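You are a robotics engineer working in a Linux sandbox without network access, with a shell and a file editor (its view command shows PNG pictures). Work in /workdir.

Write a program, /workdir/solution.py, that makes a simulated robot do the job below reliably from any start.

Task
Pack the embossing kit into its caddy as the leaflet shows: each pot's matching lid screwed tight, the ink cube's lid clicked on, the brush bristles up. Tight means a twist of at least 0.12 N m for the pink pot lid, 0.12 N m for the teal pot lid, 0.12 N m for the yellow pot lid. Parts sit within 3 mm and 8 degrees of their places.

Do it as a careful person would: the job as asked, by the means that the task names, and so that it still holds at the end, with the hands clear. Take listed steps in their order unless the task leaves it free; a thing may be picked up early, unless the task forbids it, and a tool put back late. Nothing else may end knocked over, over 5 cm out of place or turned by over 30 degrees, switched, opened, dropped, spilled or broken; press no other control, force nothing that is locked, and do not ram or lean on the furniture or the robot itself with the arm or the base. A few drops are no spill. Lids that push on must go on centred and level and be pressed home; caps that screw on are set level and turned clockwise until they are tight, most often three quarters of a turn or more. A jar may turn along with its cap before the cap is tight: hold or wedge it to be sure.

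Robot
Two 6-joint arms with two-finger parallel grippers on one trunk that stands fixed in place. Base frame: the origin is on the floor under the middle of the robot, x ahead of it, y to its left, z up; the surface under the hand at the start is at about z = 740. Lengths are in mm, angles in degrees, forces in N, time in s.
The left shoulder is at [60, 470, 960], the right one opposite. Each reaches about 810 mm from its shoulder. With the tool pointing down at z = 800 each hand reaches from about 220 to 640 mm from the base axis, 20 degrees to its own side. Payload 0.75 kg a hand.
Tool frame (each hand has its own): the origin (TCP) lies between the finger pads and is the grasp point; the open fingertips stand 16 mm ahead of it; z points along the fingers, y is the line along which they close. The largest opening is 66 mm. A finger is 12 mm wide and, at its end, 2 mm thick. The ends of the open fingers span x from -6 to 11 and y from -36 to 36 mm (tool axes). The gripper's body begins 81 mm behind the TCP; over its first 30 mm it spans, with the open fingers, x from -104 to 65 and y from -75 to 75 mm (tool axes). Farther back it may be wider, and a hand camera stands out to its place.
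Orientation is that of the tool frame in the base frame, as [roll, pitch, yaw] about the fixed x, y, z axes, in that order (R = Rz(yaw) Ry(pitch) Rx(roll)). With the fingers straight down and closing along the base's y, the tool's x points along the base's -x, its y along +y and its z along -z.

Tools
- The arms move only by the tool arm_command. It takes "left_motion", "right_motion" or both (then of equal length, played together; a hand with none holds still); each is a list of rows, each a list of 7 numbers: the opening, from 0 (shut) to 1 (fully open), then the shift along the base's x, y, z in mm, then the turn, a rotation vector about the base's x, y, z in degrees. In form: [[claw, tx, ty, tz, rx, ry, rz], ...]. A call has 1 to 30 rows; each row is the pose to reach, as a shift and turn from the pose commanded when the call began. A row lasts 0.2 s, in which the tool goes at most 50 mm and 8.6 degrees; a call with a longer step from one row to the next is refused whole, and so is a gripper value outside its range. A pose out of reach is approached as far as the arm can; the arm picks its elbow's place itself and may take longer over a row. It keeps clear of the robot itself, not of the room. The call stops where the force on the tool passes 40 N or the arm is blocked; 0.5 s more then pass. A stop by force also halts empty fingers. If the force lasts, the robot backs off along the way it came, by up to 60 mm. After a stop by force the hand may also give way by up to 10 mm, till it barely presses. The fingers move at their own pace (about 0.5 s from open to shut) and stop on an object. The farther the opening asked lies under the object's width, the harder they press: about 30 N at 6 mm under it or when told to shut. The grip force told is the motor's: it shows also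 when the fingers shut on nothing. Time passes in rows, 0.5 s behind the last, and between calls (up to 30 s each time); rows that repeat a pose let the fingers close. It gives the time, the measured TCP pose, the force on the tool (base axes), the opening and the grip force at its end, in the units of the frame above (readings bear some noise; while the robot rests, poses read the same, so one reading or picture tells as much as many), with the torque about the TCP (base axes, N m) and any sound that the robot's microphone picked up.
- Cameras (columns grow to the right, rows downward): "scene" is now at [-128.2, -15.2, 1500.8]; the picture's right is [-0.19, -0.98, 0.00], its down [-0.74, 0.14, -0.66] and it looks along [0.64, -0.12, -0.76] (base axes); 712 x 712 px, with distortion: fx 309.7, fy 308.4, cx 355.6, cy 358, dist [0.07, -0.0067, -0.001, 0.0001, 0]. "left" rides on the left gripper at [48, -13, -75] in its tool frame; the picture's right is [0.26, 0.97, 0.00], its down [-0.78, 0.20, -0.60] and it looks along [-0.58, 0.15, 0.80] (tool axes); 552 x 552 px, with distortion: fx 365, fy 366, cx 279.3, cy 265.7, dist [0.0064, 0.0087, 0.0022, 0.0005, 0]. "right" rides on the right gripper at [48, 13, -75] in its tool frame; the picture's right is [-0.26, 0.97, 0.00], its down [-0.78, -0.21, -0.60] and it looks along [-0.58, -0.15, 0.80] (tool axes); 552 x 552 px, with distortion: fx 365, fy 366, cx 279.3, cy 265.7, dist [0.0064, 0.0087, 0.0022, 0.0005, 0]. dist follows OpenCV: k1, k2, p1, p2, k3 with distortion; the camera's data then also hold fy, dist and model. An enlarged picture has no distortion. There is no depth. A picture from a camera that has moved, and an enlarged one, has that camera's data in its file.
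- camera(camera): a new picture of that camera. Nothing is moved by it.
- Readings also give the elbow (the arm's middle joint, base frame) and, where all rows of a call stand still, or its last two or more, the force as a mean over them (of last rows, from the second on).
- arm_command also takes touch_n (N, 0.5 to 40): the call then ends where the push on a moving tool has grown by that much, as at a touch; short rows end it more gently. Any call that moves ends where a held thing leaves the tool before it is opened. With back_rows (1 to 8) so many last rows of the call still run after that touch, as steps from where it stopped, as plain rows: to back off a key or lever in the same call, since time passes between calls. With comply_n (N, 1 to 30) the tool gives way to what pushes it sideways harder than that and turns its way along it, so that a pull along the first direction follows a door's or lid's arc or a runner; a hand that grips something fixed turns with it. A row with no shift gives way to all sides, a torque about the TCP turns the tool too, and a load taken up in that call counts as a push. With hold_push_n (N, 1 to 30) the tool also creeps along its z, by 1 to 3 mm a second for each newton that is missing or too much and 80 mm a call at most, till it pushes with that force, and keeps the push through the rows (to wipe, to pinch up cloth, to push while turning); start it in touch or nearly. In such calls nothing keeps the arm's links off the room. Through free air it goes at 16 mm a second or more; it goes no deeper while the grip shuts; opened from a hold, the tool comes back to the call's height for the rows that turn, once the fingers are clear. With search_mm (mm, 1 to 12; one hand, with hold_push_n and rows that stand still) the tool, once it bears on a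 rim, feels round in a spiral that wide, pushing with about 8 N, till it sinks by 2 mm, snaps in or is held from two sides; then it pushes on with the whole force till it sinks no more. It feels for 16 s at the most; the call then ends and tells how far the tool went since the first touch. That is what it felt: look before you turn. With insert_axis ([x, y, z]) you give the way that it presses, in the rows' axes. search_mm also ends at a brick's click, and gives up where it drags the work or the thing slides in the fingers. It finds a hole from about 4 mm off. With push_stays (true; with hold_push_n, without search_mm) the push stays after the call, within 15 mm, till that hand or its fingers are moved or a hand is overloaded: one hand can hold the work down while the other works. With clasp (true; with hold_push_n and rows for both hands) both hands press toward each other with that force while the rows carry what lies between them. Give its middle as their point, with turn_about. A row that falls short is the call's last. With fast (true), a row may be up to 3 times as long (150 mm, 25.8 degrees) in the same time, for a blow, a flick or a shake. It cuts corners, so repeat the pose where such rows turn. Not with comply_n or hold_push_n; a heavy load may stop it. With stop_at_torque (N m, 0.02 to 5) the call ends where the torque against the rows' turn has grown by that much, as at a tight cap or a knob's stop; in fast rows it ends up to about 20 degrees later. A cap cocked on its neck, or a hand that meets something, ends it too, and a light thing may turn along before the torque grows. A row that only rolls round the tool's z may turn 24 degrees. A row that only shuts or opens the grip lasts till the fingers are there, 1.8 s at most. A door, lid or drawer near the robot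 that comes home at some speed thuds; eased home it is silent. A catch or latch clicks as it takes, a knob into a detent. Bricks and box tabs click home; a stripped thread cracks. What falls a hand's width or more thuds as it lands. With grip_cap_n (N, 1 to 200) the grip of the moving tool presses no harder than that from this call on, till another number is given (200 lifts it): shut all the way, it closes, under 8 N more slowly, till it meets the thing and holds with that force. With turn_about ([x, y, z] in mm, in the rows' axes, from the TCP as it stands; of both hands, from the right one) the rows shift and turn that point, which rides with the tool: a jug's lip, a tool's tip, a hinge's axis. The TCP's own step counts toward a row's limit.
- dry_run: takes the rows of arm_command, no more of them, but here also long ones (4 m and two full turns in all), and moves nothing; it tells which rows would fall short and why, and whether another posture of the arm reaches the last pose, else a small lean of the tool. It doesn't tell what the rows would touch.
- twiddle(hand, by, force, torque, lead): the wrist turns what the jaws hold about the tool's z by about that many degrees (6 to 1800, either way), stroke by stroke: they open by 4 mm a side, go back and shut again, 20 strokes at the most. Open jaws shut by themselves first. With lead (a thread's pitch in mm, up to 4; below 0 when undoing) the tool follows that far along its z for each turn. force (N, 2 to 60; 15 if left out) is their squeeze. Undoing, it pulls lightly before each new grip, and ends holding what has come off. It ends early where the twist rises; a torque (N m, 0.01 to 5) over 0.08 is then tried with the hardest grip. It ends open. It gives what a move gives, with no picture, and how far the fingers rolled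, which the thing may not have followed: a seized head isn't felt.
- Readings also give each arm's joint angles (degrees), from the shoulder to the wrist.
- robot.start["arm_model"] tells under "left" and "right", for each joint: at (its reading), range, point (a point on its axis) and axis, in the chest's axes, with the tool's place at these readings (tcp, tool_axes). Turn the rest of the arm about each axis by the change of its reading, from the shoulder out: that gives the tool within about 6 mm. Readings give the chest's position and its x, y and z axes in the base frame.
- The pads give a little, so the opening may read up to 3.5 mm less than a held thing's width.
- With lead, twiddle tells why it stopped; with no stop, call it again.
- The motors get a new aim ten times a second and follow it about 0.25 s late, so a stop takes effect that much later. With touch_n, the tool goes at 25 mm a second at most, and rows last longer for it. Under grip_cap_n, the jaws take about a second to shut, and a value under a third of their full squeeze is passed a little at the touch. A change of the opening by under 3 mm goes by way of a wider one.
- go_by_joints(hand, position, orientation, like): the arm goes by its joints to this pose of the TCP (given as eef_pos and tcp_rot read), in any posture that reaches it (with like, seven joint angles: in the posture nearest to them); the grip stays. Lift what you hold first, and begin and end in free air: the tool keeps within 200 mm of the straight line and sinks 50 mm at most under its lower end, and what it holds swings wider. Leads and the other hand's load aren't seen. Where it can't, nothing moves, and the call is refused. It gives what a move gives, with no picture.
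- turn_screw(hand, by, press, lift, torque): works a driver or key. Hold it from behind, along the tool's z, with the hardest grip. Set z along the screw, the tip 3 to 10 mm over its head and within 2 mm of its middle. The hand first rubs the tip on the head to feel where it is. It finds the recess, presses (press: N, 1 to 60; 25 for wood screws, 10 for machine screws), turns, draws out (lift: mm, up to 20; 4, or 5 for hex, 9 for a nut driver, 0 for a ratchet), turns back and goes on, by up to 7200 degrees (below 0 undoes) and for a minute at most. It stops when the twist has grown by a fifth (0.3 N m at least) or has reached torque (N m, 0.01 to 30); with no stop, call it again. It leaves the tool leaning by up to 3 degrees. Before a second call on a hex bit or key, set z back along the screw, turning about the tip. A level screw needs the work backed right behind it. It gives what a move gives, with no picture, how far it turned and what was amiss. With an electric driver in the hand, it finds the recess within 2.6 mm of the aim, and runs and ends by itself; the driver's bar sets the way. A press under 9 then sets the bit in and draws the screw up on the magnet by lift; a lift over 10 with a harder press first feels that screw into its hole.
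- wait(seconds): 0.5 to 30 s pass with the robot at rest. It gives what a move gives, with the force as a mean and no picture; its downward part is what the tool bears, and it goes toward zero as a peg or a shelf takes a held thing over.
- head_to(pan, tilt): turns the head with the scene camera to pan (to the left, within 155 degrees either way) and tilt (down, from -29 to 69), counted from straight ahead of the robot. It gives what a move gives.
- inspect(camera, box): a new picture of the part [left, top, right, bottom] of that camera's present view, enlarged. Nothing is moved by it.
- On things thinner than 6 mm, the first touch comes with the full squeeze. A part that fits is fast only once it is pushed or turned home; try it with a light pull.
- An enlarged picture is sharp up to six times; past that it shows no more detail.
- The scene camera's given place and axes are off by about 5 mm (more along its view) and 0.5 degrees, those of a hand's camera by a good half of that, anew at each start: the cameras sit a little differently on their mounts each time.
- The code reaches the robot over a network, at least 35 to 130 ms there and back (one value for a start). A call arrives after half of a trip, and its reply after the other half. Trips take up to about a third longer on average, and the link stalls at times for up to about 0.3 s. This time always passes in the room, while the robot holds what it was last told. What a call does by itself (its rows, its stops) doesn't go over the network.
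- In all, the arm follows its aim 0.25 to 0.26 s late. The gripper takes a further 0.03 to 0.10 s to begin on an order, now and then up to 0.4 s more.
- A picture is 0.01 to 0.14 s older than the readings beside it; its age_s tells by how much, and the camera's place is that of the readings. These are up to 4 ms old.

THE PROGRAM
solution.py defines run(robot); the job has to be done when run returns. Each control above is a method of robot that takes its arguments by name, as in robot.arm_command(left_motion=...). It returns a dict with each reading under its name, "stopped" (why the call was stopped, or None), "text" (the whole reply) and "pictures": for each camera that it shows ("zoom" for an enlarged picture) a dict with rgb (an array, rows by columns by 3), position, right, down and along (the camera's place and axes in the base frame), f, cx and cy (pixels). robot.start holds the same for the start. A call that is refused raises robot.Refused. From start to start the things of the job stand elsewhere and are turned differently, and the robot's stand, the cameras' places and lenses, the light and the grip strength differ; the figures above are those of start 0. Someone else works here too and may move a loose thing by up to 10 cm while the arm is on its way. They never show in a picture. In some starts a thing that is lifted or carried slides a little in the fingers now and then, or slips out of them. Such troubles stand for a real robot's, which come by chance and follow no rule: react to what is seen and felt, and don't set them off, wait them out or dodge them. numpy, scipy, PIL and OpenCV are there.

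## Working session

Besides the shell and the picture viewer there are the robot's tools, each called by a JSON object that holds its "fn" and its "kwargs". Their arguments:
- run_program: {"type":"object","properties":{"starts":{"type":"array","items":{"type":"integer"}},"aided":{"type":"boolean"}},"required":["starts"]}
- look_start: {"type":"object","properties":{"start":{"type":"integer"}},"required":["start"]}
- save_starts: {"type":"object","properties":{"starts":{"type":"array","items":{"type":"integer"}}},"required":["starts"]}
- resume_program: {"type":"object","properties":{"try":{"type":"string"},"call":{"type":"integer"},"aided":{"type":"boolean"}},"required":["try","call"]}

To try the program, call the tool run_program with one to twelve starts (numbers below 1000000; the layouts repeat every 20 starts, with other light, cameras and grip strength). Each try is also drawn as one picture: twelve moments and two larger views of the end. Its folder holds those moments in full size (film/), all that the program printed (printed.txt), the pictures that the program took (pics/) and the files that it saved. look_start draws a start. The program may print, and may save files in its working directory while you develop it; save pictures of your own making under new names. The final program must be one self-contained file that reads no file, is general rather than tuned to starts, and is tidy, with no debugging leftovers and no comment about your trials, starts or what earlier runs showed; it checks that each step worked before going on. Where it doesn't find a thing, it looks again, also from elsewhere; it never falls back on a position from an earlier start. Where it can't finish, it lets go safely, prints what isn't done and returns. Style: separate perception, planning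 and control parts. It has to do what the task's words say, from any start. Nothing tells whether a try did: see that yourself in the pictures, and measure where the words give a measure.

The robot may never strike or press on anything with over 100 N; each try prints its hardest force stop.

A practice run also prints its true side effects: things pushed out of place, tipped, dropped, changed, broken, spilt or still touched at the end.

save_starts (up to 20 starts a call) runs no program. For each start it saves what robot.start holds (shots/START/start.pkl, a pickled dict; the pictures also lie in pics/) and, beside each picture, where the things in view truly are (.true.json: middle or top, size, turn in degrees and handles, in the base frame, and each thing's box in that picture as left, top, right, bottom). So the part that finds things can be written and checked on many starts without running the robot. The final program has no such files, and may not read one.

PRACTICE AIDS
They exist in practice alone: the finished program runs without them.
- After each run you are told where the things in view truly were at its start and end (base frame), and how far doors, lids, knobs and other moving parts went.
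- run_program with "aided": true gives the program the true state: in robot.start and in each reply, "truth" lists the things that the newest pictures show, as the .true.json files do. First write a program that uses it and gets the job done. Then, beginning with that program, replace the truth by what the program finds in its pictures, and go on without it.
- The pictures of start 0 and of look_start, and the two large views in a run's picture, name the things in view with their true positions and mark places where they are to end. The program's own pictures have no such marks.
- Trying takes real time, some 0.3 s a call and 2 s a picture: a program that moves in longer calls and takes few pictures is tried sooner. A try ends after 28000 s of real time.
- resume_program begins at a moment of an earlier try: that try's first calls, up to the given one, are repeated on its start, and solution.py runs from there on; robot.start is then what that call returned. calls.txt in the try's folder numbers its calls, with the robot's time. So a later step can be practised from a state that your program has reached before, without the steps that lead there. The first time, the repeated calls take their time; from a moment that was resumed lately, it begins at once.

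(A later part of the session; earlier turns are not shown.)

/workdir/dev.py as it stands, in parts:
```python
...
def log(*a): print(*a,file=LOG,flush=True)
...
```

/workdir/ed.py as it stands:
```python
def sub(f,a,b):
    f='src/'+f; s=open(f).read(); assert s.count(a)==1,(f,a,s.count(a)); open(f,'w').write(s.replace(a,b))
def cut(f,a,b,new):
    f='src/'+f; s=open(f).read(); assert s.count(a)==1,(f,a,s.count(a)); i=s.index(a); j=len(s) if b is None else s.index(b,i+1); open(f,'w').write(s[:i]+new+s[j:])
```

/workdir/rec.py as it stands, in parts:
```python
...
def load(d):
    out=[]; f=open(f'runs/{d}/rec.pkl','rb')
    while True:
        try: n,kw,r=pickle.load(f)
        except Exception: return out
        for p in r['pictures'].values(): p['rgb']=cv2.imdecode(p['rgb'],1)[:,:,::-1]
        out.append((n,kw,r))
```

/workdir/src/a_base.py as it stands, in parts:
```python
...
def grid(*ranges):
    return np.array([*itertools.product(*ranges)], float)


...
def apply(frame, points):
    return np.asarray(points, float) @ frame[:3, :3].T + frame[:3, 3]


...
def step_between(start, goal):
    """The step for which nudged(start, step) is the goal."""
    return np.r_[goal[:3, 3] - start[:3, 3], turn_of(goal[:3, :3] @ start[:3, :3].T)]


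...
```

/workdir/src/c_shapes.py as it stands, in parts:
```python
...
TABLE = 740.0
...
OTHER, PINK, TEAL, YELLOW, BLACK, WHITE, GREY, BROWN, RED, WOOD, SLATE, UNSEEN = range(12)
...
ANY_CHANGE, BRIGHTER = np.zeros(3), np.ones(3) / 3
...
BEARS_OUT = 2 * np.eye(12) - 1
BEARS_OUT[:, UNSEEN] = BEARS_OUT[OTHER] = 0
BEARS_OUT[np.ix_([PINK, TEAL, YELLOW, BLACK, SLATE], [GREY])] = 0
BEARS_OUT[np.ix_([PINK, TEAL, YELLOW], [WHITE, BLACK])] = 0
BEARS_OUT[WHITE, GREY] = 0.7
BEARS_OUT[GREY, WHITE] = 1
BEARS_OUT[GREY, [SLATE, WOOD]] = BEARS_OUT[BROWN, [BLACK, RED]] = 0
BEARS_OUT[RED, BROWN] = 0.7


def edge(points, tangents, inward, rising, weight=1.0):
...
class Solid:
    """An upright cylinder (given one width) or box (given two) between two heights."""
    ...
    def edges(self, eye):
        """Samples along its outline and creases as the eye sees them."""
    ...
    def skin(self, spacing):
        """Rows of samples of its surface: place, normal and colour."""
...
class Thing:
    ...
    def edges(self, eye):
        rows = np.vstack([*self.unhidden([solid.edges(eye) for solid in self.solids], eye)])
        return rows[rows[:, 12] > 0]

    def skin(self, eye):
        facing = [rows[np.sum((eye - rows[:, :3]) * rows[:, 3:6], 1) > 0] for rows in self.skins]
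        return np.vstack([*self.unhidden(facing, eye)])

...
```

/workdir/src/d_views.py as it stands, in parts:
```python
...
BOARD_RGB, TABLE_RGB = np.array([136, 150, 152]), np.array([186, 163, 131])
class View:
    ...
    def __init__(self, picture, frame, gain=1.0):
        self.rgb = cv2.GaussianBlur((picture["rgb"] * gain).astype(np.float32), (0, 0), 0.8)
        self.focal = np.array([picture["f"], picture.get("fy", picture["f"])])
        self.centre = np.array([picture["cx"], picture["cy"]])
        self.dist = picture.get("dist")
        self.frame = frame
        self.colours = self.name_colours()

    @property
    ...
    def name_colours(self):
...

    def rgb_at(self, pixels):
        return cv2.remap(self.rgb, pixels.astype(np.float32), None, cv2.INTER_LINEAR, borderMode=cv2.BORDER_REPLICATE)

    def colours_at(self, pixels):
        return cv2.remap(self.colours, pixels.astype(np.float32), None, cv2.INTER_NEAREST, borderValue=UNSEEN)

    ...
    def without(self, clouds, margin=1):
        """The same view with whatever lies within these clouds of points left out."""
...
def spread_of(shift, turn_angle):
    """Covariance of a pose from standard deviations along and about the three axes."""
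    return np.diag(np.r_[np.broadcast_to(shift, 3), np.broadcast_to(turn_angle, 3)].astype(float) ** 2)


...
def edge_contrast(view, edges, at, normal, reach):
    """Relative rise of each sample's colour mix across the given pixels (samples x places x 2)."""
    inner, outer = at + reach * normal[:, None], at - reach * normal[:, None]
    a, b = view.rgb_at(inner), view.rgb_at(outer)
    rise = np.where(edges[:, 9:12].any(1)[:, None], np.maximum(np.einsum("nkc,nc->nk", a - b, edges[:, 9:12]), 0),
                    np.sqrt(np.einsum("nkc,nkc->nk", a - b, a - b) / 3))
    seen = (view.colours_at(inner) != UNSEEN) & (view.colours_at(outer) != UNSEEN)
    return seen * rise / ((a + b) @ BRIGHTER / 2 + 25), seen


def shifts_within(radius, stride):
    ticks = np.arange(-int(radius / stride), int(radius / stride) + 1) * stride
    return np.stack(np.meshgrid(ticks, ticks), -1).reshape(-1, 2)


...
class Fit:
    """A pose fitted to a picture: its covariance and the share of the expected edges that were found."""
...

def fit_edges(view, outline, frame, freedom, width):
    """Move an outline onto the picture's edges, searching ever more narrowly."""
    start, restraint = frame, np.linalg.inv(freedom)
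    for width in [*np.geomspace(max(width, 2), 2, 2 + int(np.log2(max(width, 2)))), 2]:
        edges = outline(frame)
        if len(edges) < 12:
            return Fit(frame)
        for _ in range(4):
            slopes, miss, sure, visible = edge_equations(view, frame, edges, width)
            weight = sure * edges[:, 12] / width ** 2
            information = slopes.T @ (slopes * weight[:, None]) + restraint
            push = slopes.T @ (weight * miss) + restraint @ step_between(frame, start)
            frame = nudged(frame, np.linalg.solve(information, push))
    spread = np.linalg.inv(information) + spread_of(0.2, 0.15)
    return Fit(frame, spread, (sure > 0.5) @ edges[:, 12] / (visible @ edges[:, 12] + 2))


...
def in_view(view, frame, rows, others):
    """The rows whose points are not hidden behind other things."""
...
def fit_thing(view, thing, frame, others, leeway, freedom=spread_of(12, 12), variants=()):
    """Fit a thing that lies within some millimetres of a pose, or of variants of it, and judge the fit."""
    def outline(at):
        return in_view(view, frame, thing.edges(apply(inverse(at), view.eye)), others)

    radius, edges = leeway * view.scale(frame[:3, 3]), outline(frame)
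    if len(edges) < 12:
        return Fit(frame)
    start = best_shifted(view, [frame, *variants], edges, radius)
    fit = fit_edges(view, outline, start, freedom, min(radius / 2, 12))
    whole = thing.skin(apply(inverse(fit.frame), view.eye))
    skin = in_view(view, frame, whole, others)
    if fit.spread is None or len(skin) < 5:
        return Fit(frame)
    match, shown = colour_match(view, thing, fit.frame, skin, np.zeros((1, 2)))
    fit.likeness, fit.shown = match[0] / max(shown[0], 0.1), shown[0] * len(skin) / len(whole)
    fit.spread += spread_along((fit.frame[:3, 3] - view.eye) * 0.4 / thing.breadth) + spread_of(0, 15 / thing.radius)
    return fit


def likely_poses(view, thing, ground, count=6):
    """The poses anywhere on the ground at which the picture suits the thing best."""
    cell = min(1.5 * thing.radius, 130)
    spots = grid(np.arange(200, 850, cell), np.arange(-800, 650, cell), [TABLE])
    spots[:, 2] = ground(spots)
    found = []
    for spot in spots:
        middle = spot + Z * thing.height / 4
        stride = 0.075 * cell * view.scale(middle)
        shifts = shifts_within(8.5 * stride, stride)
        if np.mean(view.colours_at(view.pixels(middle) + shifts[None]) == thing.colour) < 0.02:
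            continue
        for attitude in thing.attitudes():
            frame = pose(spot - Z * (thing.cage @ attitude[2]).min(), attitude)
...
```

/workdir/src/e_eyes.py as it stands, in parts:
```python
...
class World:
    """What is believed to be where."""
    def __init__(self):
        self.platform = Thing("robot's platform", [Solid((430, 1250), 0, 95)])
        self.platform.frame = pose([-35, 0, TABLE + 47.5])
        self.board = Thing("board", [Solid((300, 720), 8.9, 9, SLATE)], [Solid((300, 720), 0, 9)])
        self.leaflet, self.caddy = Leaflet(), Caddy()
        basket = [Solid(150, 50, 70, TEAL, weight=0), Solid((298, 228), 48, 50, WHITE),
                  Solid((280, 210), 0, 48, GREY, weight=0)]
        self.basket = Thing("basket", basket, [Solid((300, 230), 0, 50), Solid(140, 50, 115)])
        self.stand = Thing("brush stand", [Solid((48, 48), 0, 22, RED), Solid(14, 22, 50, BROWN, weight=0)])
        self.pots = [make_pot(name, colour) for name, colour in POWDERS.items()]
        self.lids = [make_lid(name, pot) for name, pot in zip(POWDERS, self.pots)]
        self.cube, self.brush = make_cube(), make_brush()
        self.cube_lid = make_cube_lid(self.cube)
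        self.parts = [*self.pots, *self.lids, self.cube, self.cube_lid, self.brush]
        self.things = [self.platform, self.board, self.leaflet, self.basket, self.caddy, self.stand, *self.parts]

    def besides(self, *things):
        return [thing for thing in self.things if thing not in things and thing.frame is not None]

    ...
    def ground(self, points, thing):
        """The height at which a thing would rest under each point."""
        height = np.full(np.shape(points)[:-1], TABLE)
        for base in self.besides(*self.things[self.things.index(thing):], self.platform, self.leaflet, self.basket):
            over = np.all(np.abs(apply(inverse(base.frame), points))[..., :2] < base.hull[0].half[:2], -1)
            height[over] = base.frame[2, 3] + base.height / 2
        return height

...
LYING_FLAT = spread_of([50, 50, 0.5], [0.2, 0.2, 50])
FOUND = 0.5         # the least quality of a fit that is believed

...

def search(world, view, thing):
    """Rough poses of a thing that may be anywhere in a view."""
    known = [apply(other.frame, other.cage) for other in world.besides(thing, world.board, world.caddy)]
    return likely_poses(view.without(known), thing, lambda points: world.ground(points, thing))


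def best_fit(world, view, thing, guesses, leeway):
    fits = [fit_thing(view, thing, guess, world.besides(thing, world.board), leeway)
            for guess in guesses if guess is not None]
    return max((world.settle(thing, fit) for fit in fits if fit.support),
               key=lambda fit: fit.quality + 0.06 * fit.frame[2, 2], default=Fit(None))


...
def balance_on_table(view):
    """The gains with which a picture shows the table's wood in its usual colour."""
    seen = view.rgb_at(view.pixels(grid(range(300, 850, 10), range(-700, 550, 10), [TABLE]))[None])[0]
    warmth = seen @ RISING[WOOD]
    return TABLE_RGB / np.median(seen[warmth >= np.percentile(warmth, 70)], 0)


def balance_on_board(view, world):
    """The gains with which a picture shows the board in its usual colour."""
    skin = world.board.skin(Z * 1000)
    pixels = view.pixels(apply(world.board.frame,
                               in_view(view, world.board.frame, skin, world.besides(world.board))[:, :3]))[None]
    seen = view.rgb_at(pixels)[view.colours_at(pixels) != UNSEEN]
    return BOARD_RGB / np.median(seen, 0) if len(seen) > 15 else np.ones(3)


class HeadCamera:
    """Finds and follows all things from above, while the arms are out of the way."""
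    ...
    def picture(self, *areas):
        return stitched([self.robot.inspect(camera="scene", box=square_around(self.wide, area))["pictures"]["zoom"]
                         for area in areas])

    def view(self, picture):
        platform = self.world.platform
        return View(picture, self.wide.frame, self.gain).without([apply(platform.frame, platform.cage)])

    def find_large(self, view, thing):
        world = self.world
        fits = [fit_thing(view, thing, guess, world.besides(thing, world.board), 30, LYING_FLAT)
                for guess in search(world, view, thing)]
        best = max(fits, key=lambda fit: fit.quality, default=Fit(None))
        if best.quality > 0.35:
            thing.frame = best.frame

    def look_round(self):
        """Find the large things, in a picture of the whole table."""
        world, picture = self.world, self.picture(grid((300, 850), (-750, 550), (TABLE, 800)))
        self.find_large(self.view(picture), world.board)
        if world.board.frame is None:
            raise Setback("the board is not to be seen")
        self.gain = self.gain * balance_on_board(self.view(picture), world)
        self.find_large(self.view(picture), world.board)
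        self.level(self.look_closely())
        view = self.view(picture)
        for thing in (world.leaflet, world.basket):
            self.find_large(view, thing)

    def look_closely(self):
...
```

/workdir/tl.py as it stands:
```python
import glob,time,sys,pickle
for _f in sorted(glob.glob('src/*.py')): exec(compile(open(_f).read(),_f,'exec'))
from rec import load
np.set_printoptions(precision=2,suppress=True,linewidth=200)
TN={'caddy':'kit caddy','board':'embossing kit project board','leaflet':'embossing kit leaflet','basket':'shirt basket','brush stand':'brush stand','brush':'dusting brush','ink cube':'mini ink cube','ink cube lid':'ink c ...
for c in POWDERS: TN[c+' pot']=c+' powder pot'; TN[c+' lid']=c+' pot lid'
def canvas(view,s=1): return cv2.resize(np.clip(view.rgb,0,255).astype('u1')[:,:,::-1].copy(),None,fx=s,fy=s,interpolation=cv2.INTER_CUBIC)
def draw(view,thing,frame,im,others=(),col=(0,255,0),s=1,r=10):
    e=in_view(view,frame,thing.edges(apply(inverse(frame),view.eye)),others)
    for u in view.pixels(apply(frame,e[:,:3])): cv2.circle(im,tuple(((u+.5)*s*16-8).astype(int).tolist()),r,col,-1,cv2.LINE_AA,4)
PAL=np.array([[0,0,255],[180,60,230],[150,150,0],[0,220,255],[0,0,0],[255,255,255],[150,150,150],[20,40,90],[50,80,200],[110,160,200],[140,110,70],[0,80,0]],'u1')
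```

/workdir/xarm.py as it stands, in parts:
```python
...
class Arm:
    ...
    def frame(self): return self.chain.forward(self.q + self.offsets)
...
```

View /workdir/v/m.png

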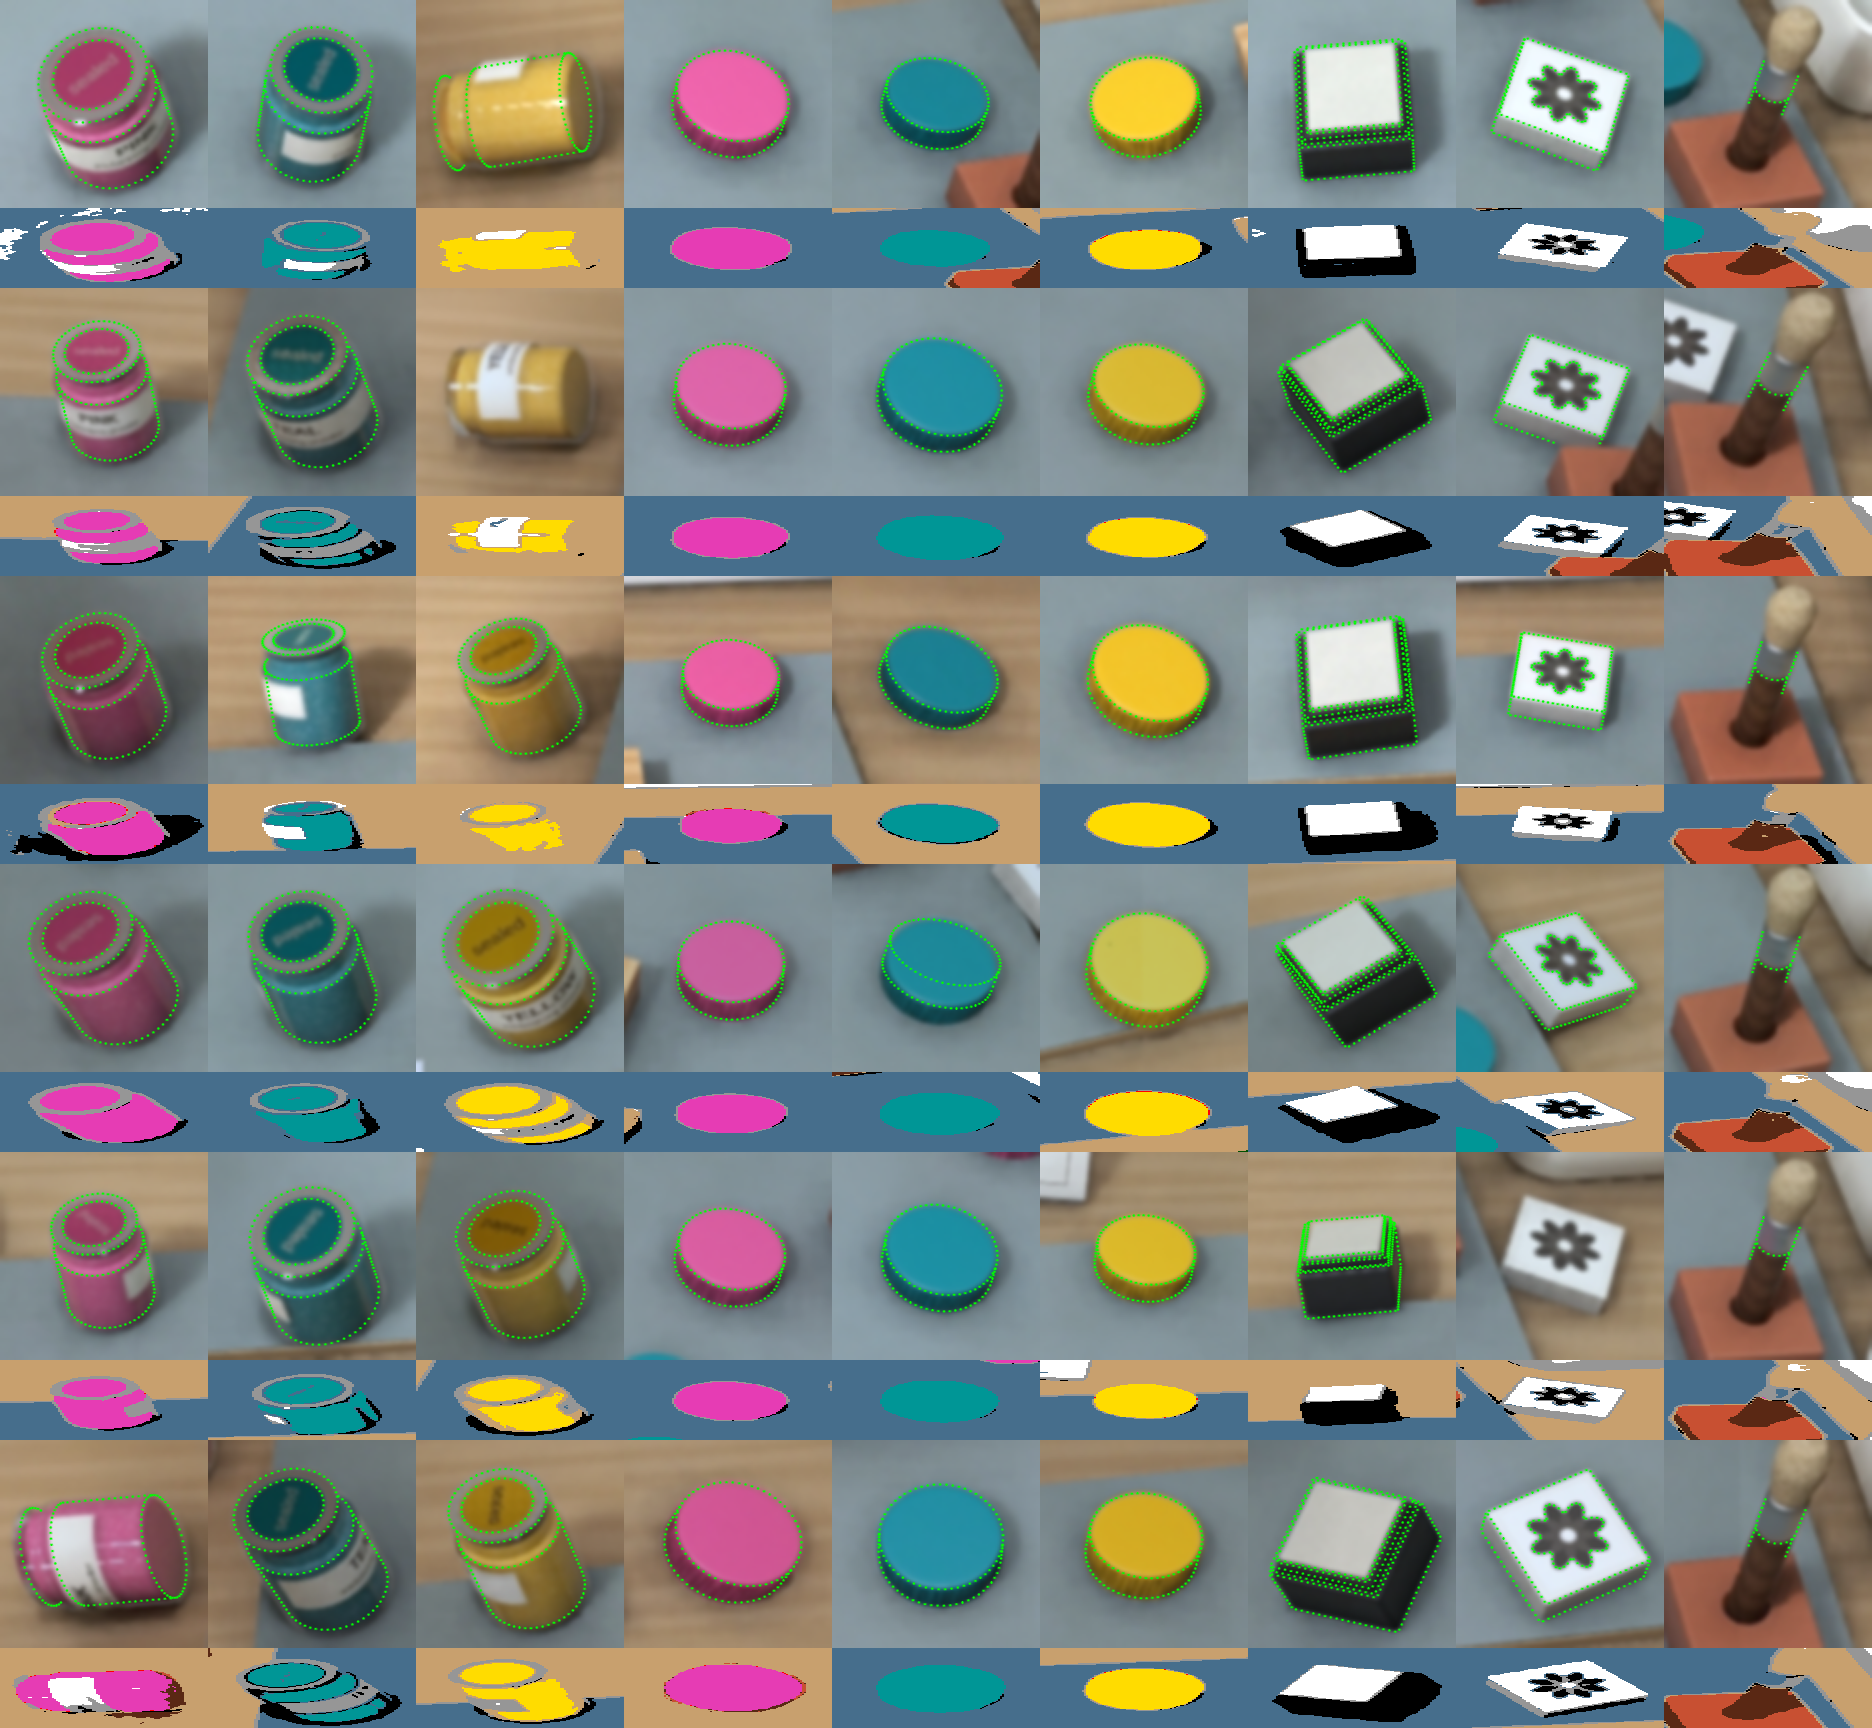

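```bash
cd /workdir && python3 - <<'E'
from ed import *
f='d_views.py'
sub(f,"        self.colours = self.name_colours()\n","        self.tones, self.colours = np.log(self.rgb + 30), self.name_colours()\n")
cut(f,"    def rgb_at","    def colours_at",'''    def tones_at(self, pixels):
        return cv2.remap(self.tones, pixels.astype(np.float32), None, cv2.INTER_LINEAR)

    def rgb_at(self, points):
        """The colours of those of the points that are in view."""
        pixels = self.pixels(points)[None].astype(np.float32)
        return cv2.remap(self.rgb, pixels, None, cv2.INTER_NEAREST)[self.colours_at(pixels) != UNSEEN]

''')
cut(f,"    a, b = view.rgb_at(inner)","def shifts_within",'''    change = view.tones_at(inner) - view.tones_at(outer)
    rise = np.maximum(change @ edges[:, 9:12, None].astype(np.float32), 0)[..., 0]
    any_change = ~edges[:, 9:12].any(1)
    rise[any_change] = np.sqrt(change[any_change] ** 2 @ BRIGHTER)
    seen = (view.colours_at(inner) != UNSEEN) & (view.colours_at(outer) != UNSEEN)
    return seen * rise, seen


''')
sub(f,"def fit_edges(view, outline, frame, freedom, width):","def fit_edges(view, outline, frame, expected, freedom, width):")
sub(f,"    start, restraint = frame, np.linalg.inv(freedom)\n","    restraint = np.linalg.inv(freedom)\n")
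sub(f,"step_between(frame, start)","step_between(frame, expected)")
sub(f,"fit_edges(view, outline, start, freedom,","fit_edges(view, outline, start, frame, freedom,")
f='e_eyes.py'
sub(f,"view.rgb_at(view.pixels(grid(range(300, 850, 10), range(-700, 550, 10), [TABLE]))[None])[0]","view.rgb_at(grid(range(300, 850, 10), range(-700, 550, 10), [TABLE]))")
cut(f,"    skin = world.board.skin","    return BOARD_RGB",'''    board = world.board
    bare = in_view(view, board.frame, board.skin(Z * 1000), world.besides(board))
    seen = view.rgb_at(apply(board.frame, bare[:, :3]))
''')
sub(f,"Solid(14, 22, 50, BROWN, weight=0)","Solid(8, 22, 50, weight=0)")
sub('c_shapes.py',"BEARS_OUT[RED, BROWN] = 0.7\n","BEARS_OUT[RED, BROWN] = 0.7\nBEARS_OUT[YELLOW, WOOD] = BEARS_OUT[PINK, BROWN] = 0\n")
sub('c_shapes.py',"BEARS_OUT[np.ix_([PINK, TEAL, YELLOW], [WHITE, BLACK])] = 0\n","BEARS_OUT[np.ix_([PINK, TEAL, YELLOW], [WHITE, GREY, BLACK])] = 0.2, 0.2, 0\n")
sub('c_shapes.py',"BEARS_OUT[np.ix_([PINK, TEAL, YELLOW, BLACK, SLATE], [GREY])] = 0","BEARS_OUT[[BLACK, SLATE], GREY] = 0")
E
export OMP_NUM_THREADS=1; python3 t1.py 0 1 3 >/tmp/o1 & python3 t1.py 5 7 9 >/tmp/o2; wait; cat /tmp/o1 /tmp/o2 | grep -v ^board; python3 dims.py
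cat > t2.py <<'E'
from tl import *
import json
ims=[]
for s in range(20):
    class Rb: start=pickle.load(open(f'shots/{s}/start.pkl','rb'))
    w=World(); H=HeadCamera(Rb,w); H.picture=lambda *a: Rb.start['pictures']['scene']; H.level=lambda v:0
    H.look_round(); v=H.view(H.picture()); im=canvas(v); o=[]
    for th in (w.board,w.leaflet,w.basket):
        if th.frame is None: o.append('no '+th.name); continue
        f=fit_thing(v,th,th.frame,w.besides(th,w.board),10,LYING_FLAT); draw(v,th,th.frame,im)
        o.append('%s %s %.0f %.2f %.2f'%(th.name,(th.frame[:3,3]-(0 if th is w.board else w.board.frame[:3,3])).round(),np.degrees(np.arctan2(-th.frame[0,1],th.frame[1,1])),f.support,f.likeness))
    print(s,*o)
E
python3 t2.py
```

```text
== 0 round 2.8 survey 20.6 cam [ 0.    0.    0.92 -0.4   0.31  0.  ]
leaflet       [-22.28  -0.07  -0.19] lean 63.0/0 sup 0.00 like 0.00 shown 0.00 doubt 0.00
teal pot      [-0.16 -0.43 -0.03] lean 0.1/0 sup 0.70 like 0.50 shown 1.00 doubt 0.01
yellow pot    [-2.66 -1.31 -0.03] lean 90.0/90 sup 0.62 like 0.66 shown 1.00 doubt 0.00
brush         [ 1.41  0.52 -1.33] lean 0.2/0 sup 0.71 like 0.64 shown 0.84 doubt 0.00
== 1 round 2.6 survey 16.2 cam [ 0.    0.    0.72  0.52  0.1  -0.  ]
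teal pot      [ 0.43  0.13 -0.03] lean 0.0/0 sup 0.71 like 0.54 shown 1.00 doubt 0.01
yellow pot    [ 0.95 -1.46 -0.04] lean 89.9/90 sup 0.68 like 0.41 shown 1.00 doubt 0.01
== 3 round 2.6 survey 26.0 cam [ 0.    0.    2.29  0.36 -0.04  0.  ]
teal pot      [-2.85  0.6   1.03] lean 19.8/17 sup 0.83 like 0.63 shown 1.00 doubt 0.00
yellow pot    [-2.61  0.31 -0.03] lean 0.1/0 sup 0.78 like 0.61 shown 1.00 doubt 0.01
brush         [ 1.33  0.18 -1.38] lean 0.1/0 sup 0.74 like 0.63 shown 0.84 doubt 0.00
== 5 round 2.9 survey 17.1 cam [ 0.    0.   -3.27  0.05  0.66 -0.  ]
leaflet       [-20.24   0.19  -0.11] lean 63.0/0 sup 0.00 like 0.00 shown 0.00 doubt 0.00
basket        [-0.67 23.39 32.56] lean 0.1/0 sup 0.00 like 0.00 shown 0.00 doubt 0.00
ink cube lid  [-0.41  0.09 -0.27] lean 11.6/12 sup 0.98 like 0.69 shown 1.00 doubt 0.00
brush         [-0.32  0.   -1.36] lean 0.2/0 sup 0.70 like 0.51 shown 0.83 doubt 0.00
== 7 round 2.7 survey 18.5 cam [0.   0.   0.41 0.36 0.34 0.  ]
leaflet       [-30.73   7.48   8.7 ] lean 63.0/0 sup 0.00 like 0.00 shown 0.00 doubt 0.00
pink pot      [-3.1   0.66 -0.  ] lean 0.0/0 sup 0.82 like 0.83 shown 1.00 doubt 0.00
teal pot      [-3.17 -0.69 -0.03] lean 0.1/0 sup 0.75 like 0.69 shown 1.00 doubt 0.01
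yellow pot    [-3.35 -0.37 -0.03] lean 0.1/0 sup 0.77 like 0.64 shown 1.00 doubt 0.01
ink cube      [-3.5   1.27 -0.61] lean 15.5/17 sup 0.83 like 0.93 shown 1.00 doubt 0.01
ink cube lid  [   6.36 1050.01   14.32] lean 90.0/0 sup 0.59 like 0.99 shown 0.98 doubt 0.00
brush         [ 0.78  0.   -1.33] lean 0.3/0 sup 0.71 like 0.62 shown 0.85 doubt 0.00
== 9 round 2.8 survey 17.8 cam [ 0.    0.   -0.68  0.74 -0.32 -0.  ]
leaflet       [-20.     4.3   -0.07] lean 62.9/0 sup 0.00 like 0.00 shown 0.00 doubt 0.00
basket        [-0.09  3.03 32.61] lean 0.2/0 sup 0.00 like 0.00 shown 0.00 doubt 0.00
pink pot      [-2.57 -0.84 -0.06] lean 90.0/90 sup 0.71 like 0.56 shown 1.00 doubt 0.01
teal pot      [-2.41  0.16 -0.02] lean 0.0/0 sup 0.81 like 0.52 shown 1.00 doubt 0.00
brush         [ 1.19  0.15 -1.11] lean 0.3/0 sup 0.77 like 0.60 shown 0.84 doubt 0.00
pot 22 {'d': (37.04, 0.16), 'lo': (5.39, 0.57), 'hi': (37.75, 0.45), 'foil': (35.21, 0.14), 'top': (49.83, 0.37), 'spot': (25.69, 0.1)} 0.8693438020704515
lid 12 {'d': (42.52, 0.23), 'lo': (1.04, 0.59), 'hi': (11.86, 0.53)} 0.9344239828718427
cube 7 {'a': (38.85, 0.19), 'b': (37.07, 0.21), 'c': (32.36, 0.16), 'z0': (-0.55, 0.7), 'z1': (23.4, 0.6), 'z2': (26.03, 0.6), 'z3': (27.95, 0.57)} 0.7307044521000242
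clid 7 {'a': (40.52, 0.25), 'z0': (1.2, 0.76), 'z1': (12.33, 0.67), 'f': (27.58, 0.2)} 0.8265619407209621
brush 3 {'a': (13.35, 0.18), 'b': (13.98, 0.35), 'z0': (0.5, 1.25), 'z1': (59.31, 0.86), 'z2': (76.12, 0.87)} 0.8653579482847776
0 board [ 406. -117.  745.] 0 0.87 0.25 leaflet [447. 847. 128.] 10 0.19 0.80 basket [ 346. -787.   53.] 115 0.30 0.65
1 board [457. -32. 745.] 0 0.96 0.47 leaflet [286. -18. 128.] -8 0.59 0.22 basket [ 164. -475.   53.] 1 0.55 0.18
2 board [ 193. -400.  745.] 90 0.58 0.33 no leaflet basket [ 373. -260.   53.] -0 0.51 0.34
3 board [451.  -9. 744.] 2 0.88 0.45 leaflet [-341. -700.  128.] 30 0.75 0.59 basket [ 171. -520.   53.] -1 0.57 0.17
4 board [ 215. -238.  744.] 92 0.55 0.47 leaflet [  -3. -640.  128.] 28 0.00 0.91 basket [ 351. -292.   53.] 89 0.48 0.27
5 board [416. -71. 745.] -0 0.81 0.12 leaflet [-233. -658.  128.] 39 0.46 0.58 basket [ 130. -521.   53.] 90 0.42 0.41
6 board [ 477. -119.  745.] -2 0.83 0.24 leaflet [269.  71. 128.] 0 0.80 0.18 basket [ 357. -842.   53.] 23 0.45 0.40
7 board [460. -27. 745.] 1 0.94 0.47 leaflet [-326. -648.  128.] 38 0.43 0.53 basket [ 171. -477.   53.] 1 0.59 0.24
8 board [468. -60. 745.] 0 0.94 0.45 leaflet [305.  68. 128.] -1 0.66 0.38 no basket
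9 board [399. -27. 744.] 1 0.94 0.20 leaflet [276.  14. 128.] -3 0.84 0.34 basket [ 200. -500.   53.] 1 0.61 0.22
10 board [433. -22. 745.] -3 0.89 0.47 leaflet [110. 761. 128.] -2 0.37 0.37 no basket
11 board [476.  18. 744.] 1 0.79 0.37 leaflet [292.  72. 128.] -6 0.76 0.29 no basket
12 board [456. -79. 745.] 180 0.91 0.38 leaflet [-319. -622.  128.] 37 0.45 0.49 basket [ 162. -479.   53.] 179 0.55 0.17
13 board [443. -36. 744.] 1 0.84 -0.07 leaflet [ 437. -889.  128.] -9 0.19 0.92 no basket
14 board [442. -31. 744.] 0 0.86 0.32 leaflet [290. -44. 128.] 2 0.91 0.40 basket [ 370. -723.   53.] 38 0.37 0.49
15 board [415. -93. 744.] 1 0.98 0.27 leaflet [-297. -601.  128.] 31 0.49 0.70 basket [ 191. -518.   53.] -1 0.72 0.27
16 board [ 444. -142.  744.] -1 0.87 0.26 leaflet [267. -93. 137.] -3 0.80 0.46 basket [ 281. -816.   53.] 87 0.29 0.55
17 board [439. -26. 744.] -2 0.69 0.09 leaflet [-302. -763.  128.] 19 0.07 0.82 basket [ 162. -488.   53.] -180 0.56 0.16
18 board [452. -22. 744.] 1 0.82 0.11 leaflet [373. 762. 128.] 43 0.38 0.61 basket [272. -73.  62.] 10 0.39 0.34
19 board [490. -73. 744.] -177 0.91 0.22 leaflet [348. 747. 128.] 45 0.31 0.73 no basket
```

```bash
cd /workdir && python3 - <<'E'
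from ed import *
f='e_eyes.py'
cut(f,"        basket = [Solid","        self.basket",'''        basket = [Solid((180, 140), 50, 75, TEAL, weight=0), Solid((292, 224), 0, 50, WHITE)]
''')
cut(f,"    def find_large","    def look_round",'''    def find_large(self, view, thing, beyond=0):
        """Find one of the large things, which the black arms may partly hide, beyond some distance ahead."""
        world = self.world
        view.colours[view.colours == BLACK] = UNSEEN
        fits = [fit_thing(view, thing, guess, world.besides(thing, world.board), 30, UPRIGHT)
                for guess in search(world, view, thing, beyond)]
        best = max(fits, key=lambda fit: fit.support * fit.shown + 0.2 * fit.likeness, default=Fit(None))
        if best.support > 0.5:
            thing.frame = best.frame

''')
sub(f,"            self.find_large(view, thing)\n","            self.find_large(view, thing, beyond=world.board.frame[0, 3] + 150)\n")
sub(f,"FOUND = 0.5 ","UPRIGHT = spread_of([50, 50, 0.1], [0.05, 0.05, 20])\nFOUND = 0.5 ")
cut(f,"def search(","def best_fit",'''def search(world, view, thing, beyond=200):
    """Rough poses of a thing that may be anywhere in a view."""
    cell = min(1.5 * thing.radius, 130)
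    spots = grid(np.arange(beyond, 850, cell), np.arange(-750, 550, cell), [TABLE])
    spots[:, 2] = world.ground(spots, thing)
    known = [apply(other.frame, other.cage) for other in world.besides(thing, world.board, world.caddy)]
    return likely_poses(view.without(known), thing, spots, cell)


''')
f='d_views.py'
cut(f,"def likely_poses","    found = []",'''def likely_poses(view, thing, spots, cell, count=8):
    """The poses in the cells round some spots at which the picture suits the thing best."""
''')
E
sed -i 's/v=H.view(H.picture()); im/v=H.view(H.picture()); v.colours[v.colours==BLACK]=UNSEEN; im/' t2.py
export OMP_NUM_THREADS=1; python3 t1.py 0 5 7 9 >/tmp/o1 & python3 t2.py; wait; grep -E "==|leaflet|basket|cube lid" /tmp/o1
```

```text
0 board [ 406. -117.  745.] 0 0.88 0.38 leaflet [280.  44. 128.] 6 0.69 0.25 basket [ 203. -492.   53.] -0 0.88 0.45
1 board [457. -32. 745.] 0 0.96 0.51 leaflet [286. -18. 128.] -8 0.69 0.47 basket [ 205. -504.   53.] 0 0.92 0.30
2 board [ 401. -183.  745.] -0 0.74 0.19 leaflet [286.   1. 128.] 8 0.55 0.41 basket [ 201. -514.   53.] -0 0.88 0.38
3 board [451.  -9. 744.] 2 0.92 0.52 leaflet [271. -90. 137.] 1 0.97 0.51 basket [ 211. -521.   53.] -0 0.89 0.36
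4 board [424. -31. 744.] 2 0.75 0.30 leaflet [273. -68. 128.] 3 0.85 0.19 basket [ 215. -487.   53.] 179 0.88 0.29
5 board [416. -71. 745.] 0 0.83 0.16 leaflet [288.  36. 128.] -1 0.63 0.60 basket [ 206. -516.   53.] -0 0.90 0.38
6 board [ 477. -119.  745.] -2 0.89 0.37 leaflet [270.  71. 128.] 0 0.93 0.38 basket [ 228. -505.   53.] 180 0.91 0.30
7 board [460. -27. 745.] 1 0.94 0.49 leaflet [297.  12. 128.] -8 0.83 0.33 basket [ 211. -504.   53.] -179 0.87 0.26
8 board [468. -60. 745.] -180 0.97 0.50 leaflet [298.  65. 128.] 2 0.63 0.47 basket [ 246. -530.   53.] -180 0.86 0.15
9 board [399. -27. 744.] 1 0.94 0.23 leaflet [277.  12. 128.] -3 0.94 0.50 basket [ 209. -501.   53.] 1 0.91 0.36
10 board [433. -22. 745.] -3 0.88 0.49 leaflet [ 279. -104.  128.] -1 0.68 0.09 basket [ 228. -508.   53.] -0 0.88 0.23
11 board [477.  18. 744.] 1 0.78 0.40 leaflet [292.  72. 128.] -6 0.90 0.44 basket [ 229. -531.   53.] -1 0.86 0.14
12 board [456. -79. 745.] -0 0.94 0.44 leaflet [277.  17. 128.] -0 0.51 0.33 basket [ 202. -508.   53.] -0 0.85 0.25
13 board [443. -36. 744.] 1 0.88 0.02 leaflet [302.  91. 128.] 11 0.74 0.20 basket [ 224. -492.   53.] 0 0.84 0.17
14 board [442. -31. 744.] 0 0.88 0.35 leaflet [280. -44. 137.] 1 0.90 0.37 basket [ 204. -500.   53.] 180 0.89 0.46
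15 board [415. -92. 744.] 1 0.98 0.29 leaflet [ 273. -128.  128.] -6 0.78 0.21 basket [ 198. -524.   53.] 179 0.90 0.33
16 board [ 444. -142.  744.] 179 0.89 0.30 leaflet [278. -96. 128.] -4 0.98 0.52 basket [ 222. -533.   53.] -0 0.90 0.34
17 board [439. -26. 744.] -2 0.70 0.17 leaflet [281.  34. 128.] 9 0.92 0.29 basket [ 199. -493.   53.] 0 0.87 0.33
18 board [451. -22. 744.] -179 0.85 0.15 leaflet [ 270. -140.  128.] -4 0.67 0.27 basket [ 204. -506.   53.] -180 0.92 0.32
19 board [490. -73. 744.] 3 0.93 0.29 leaflet [282. -91. 137.] 5 0.92 0.28 basket [ 210. -506.   53.] -1 0.90 0.21
== 0 round 2.6 survey 17.8 cam [ 0.    0.    0.92 -0.4   0.31  0.  ]
leaflet       [-22.17  -0.09  -0.34] lean 63.0/0 sup 0.00 like 0.00 shown 0.00 doubt 0.00
== 5 round 2.7 survey 15.2 cam [ 0.    0.   -3.26  0.05  0.66 -0.  ]
leaflet       [-20.06   0.25  -0.34] lean 63.0/0 sup 0.00 like 0.00 shown 0.00 doubt 0.00
basket        [ 6.52 -3.37 32.5 ] lean 0.0/0 sup 0.00 like 0.00 shown 0.00 doubt 0.00
ink cube lid  [-0.39  0.09 -0.28] lean 11.6/12 sup 0.98 like 0.67 shown 1.00 doubt 0.00
== 7 round 2.1 survey 15.8 cam [ 0.    0.    0.4   0.36  0.34 -0.  ]
leaflet       [-22.08   6.45  -0.34] lean 63.0/0 sup 0.00 like 0.00 shown 0.00 doubt 0.00
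== 9 round 2.4 survey 16.1 cam [ 0.    0.   -0.68  0.74 -0.32 -0.  ]
leaflet       [-20.28   4.28  -0.34] lean 63.0/0 sup 0.00 like 0.00 shown 0.00 doubt 0.00
basket        [ 9.23  0.23 32.5 ] lean 0.0/0 sup 0.00 like 0.00 shown 0.00 doubt 0.00
```

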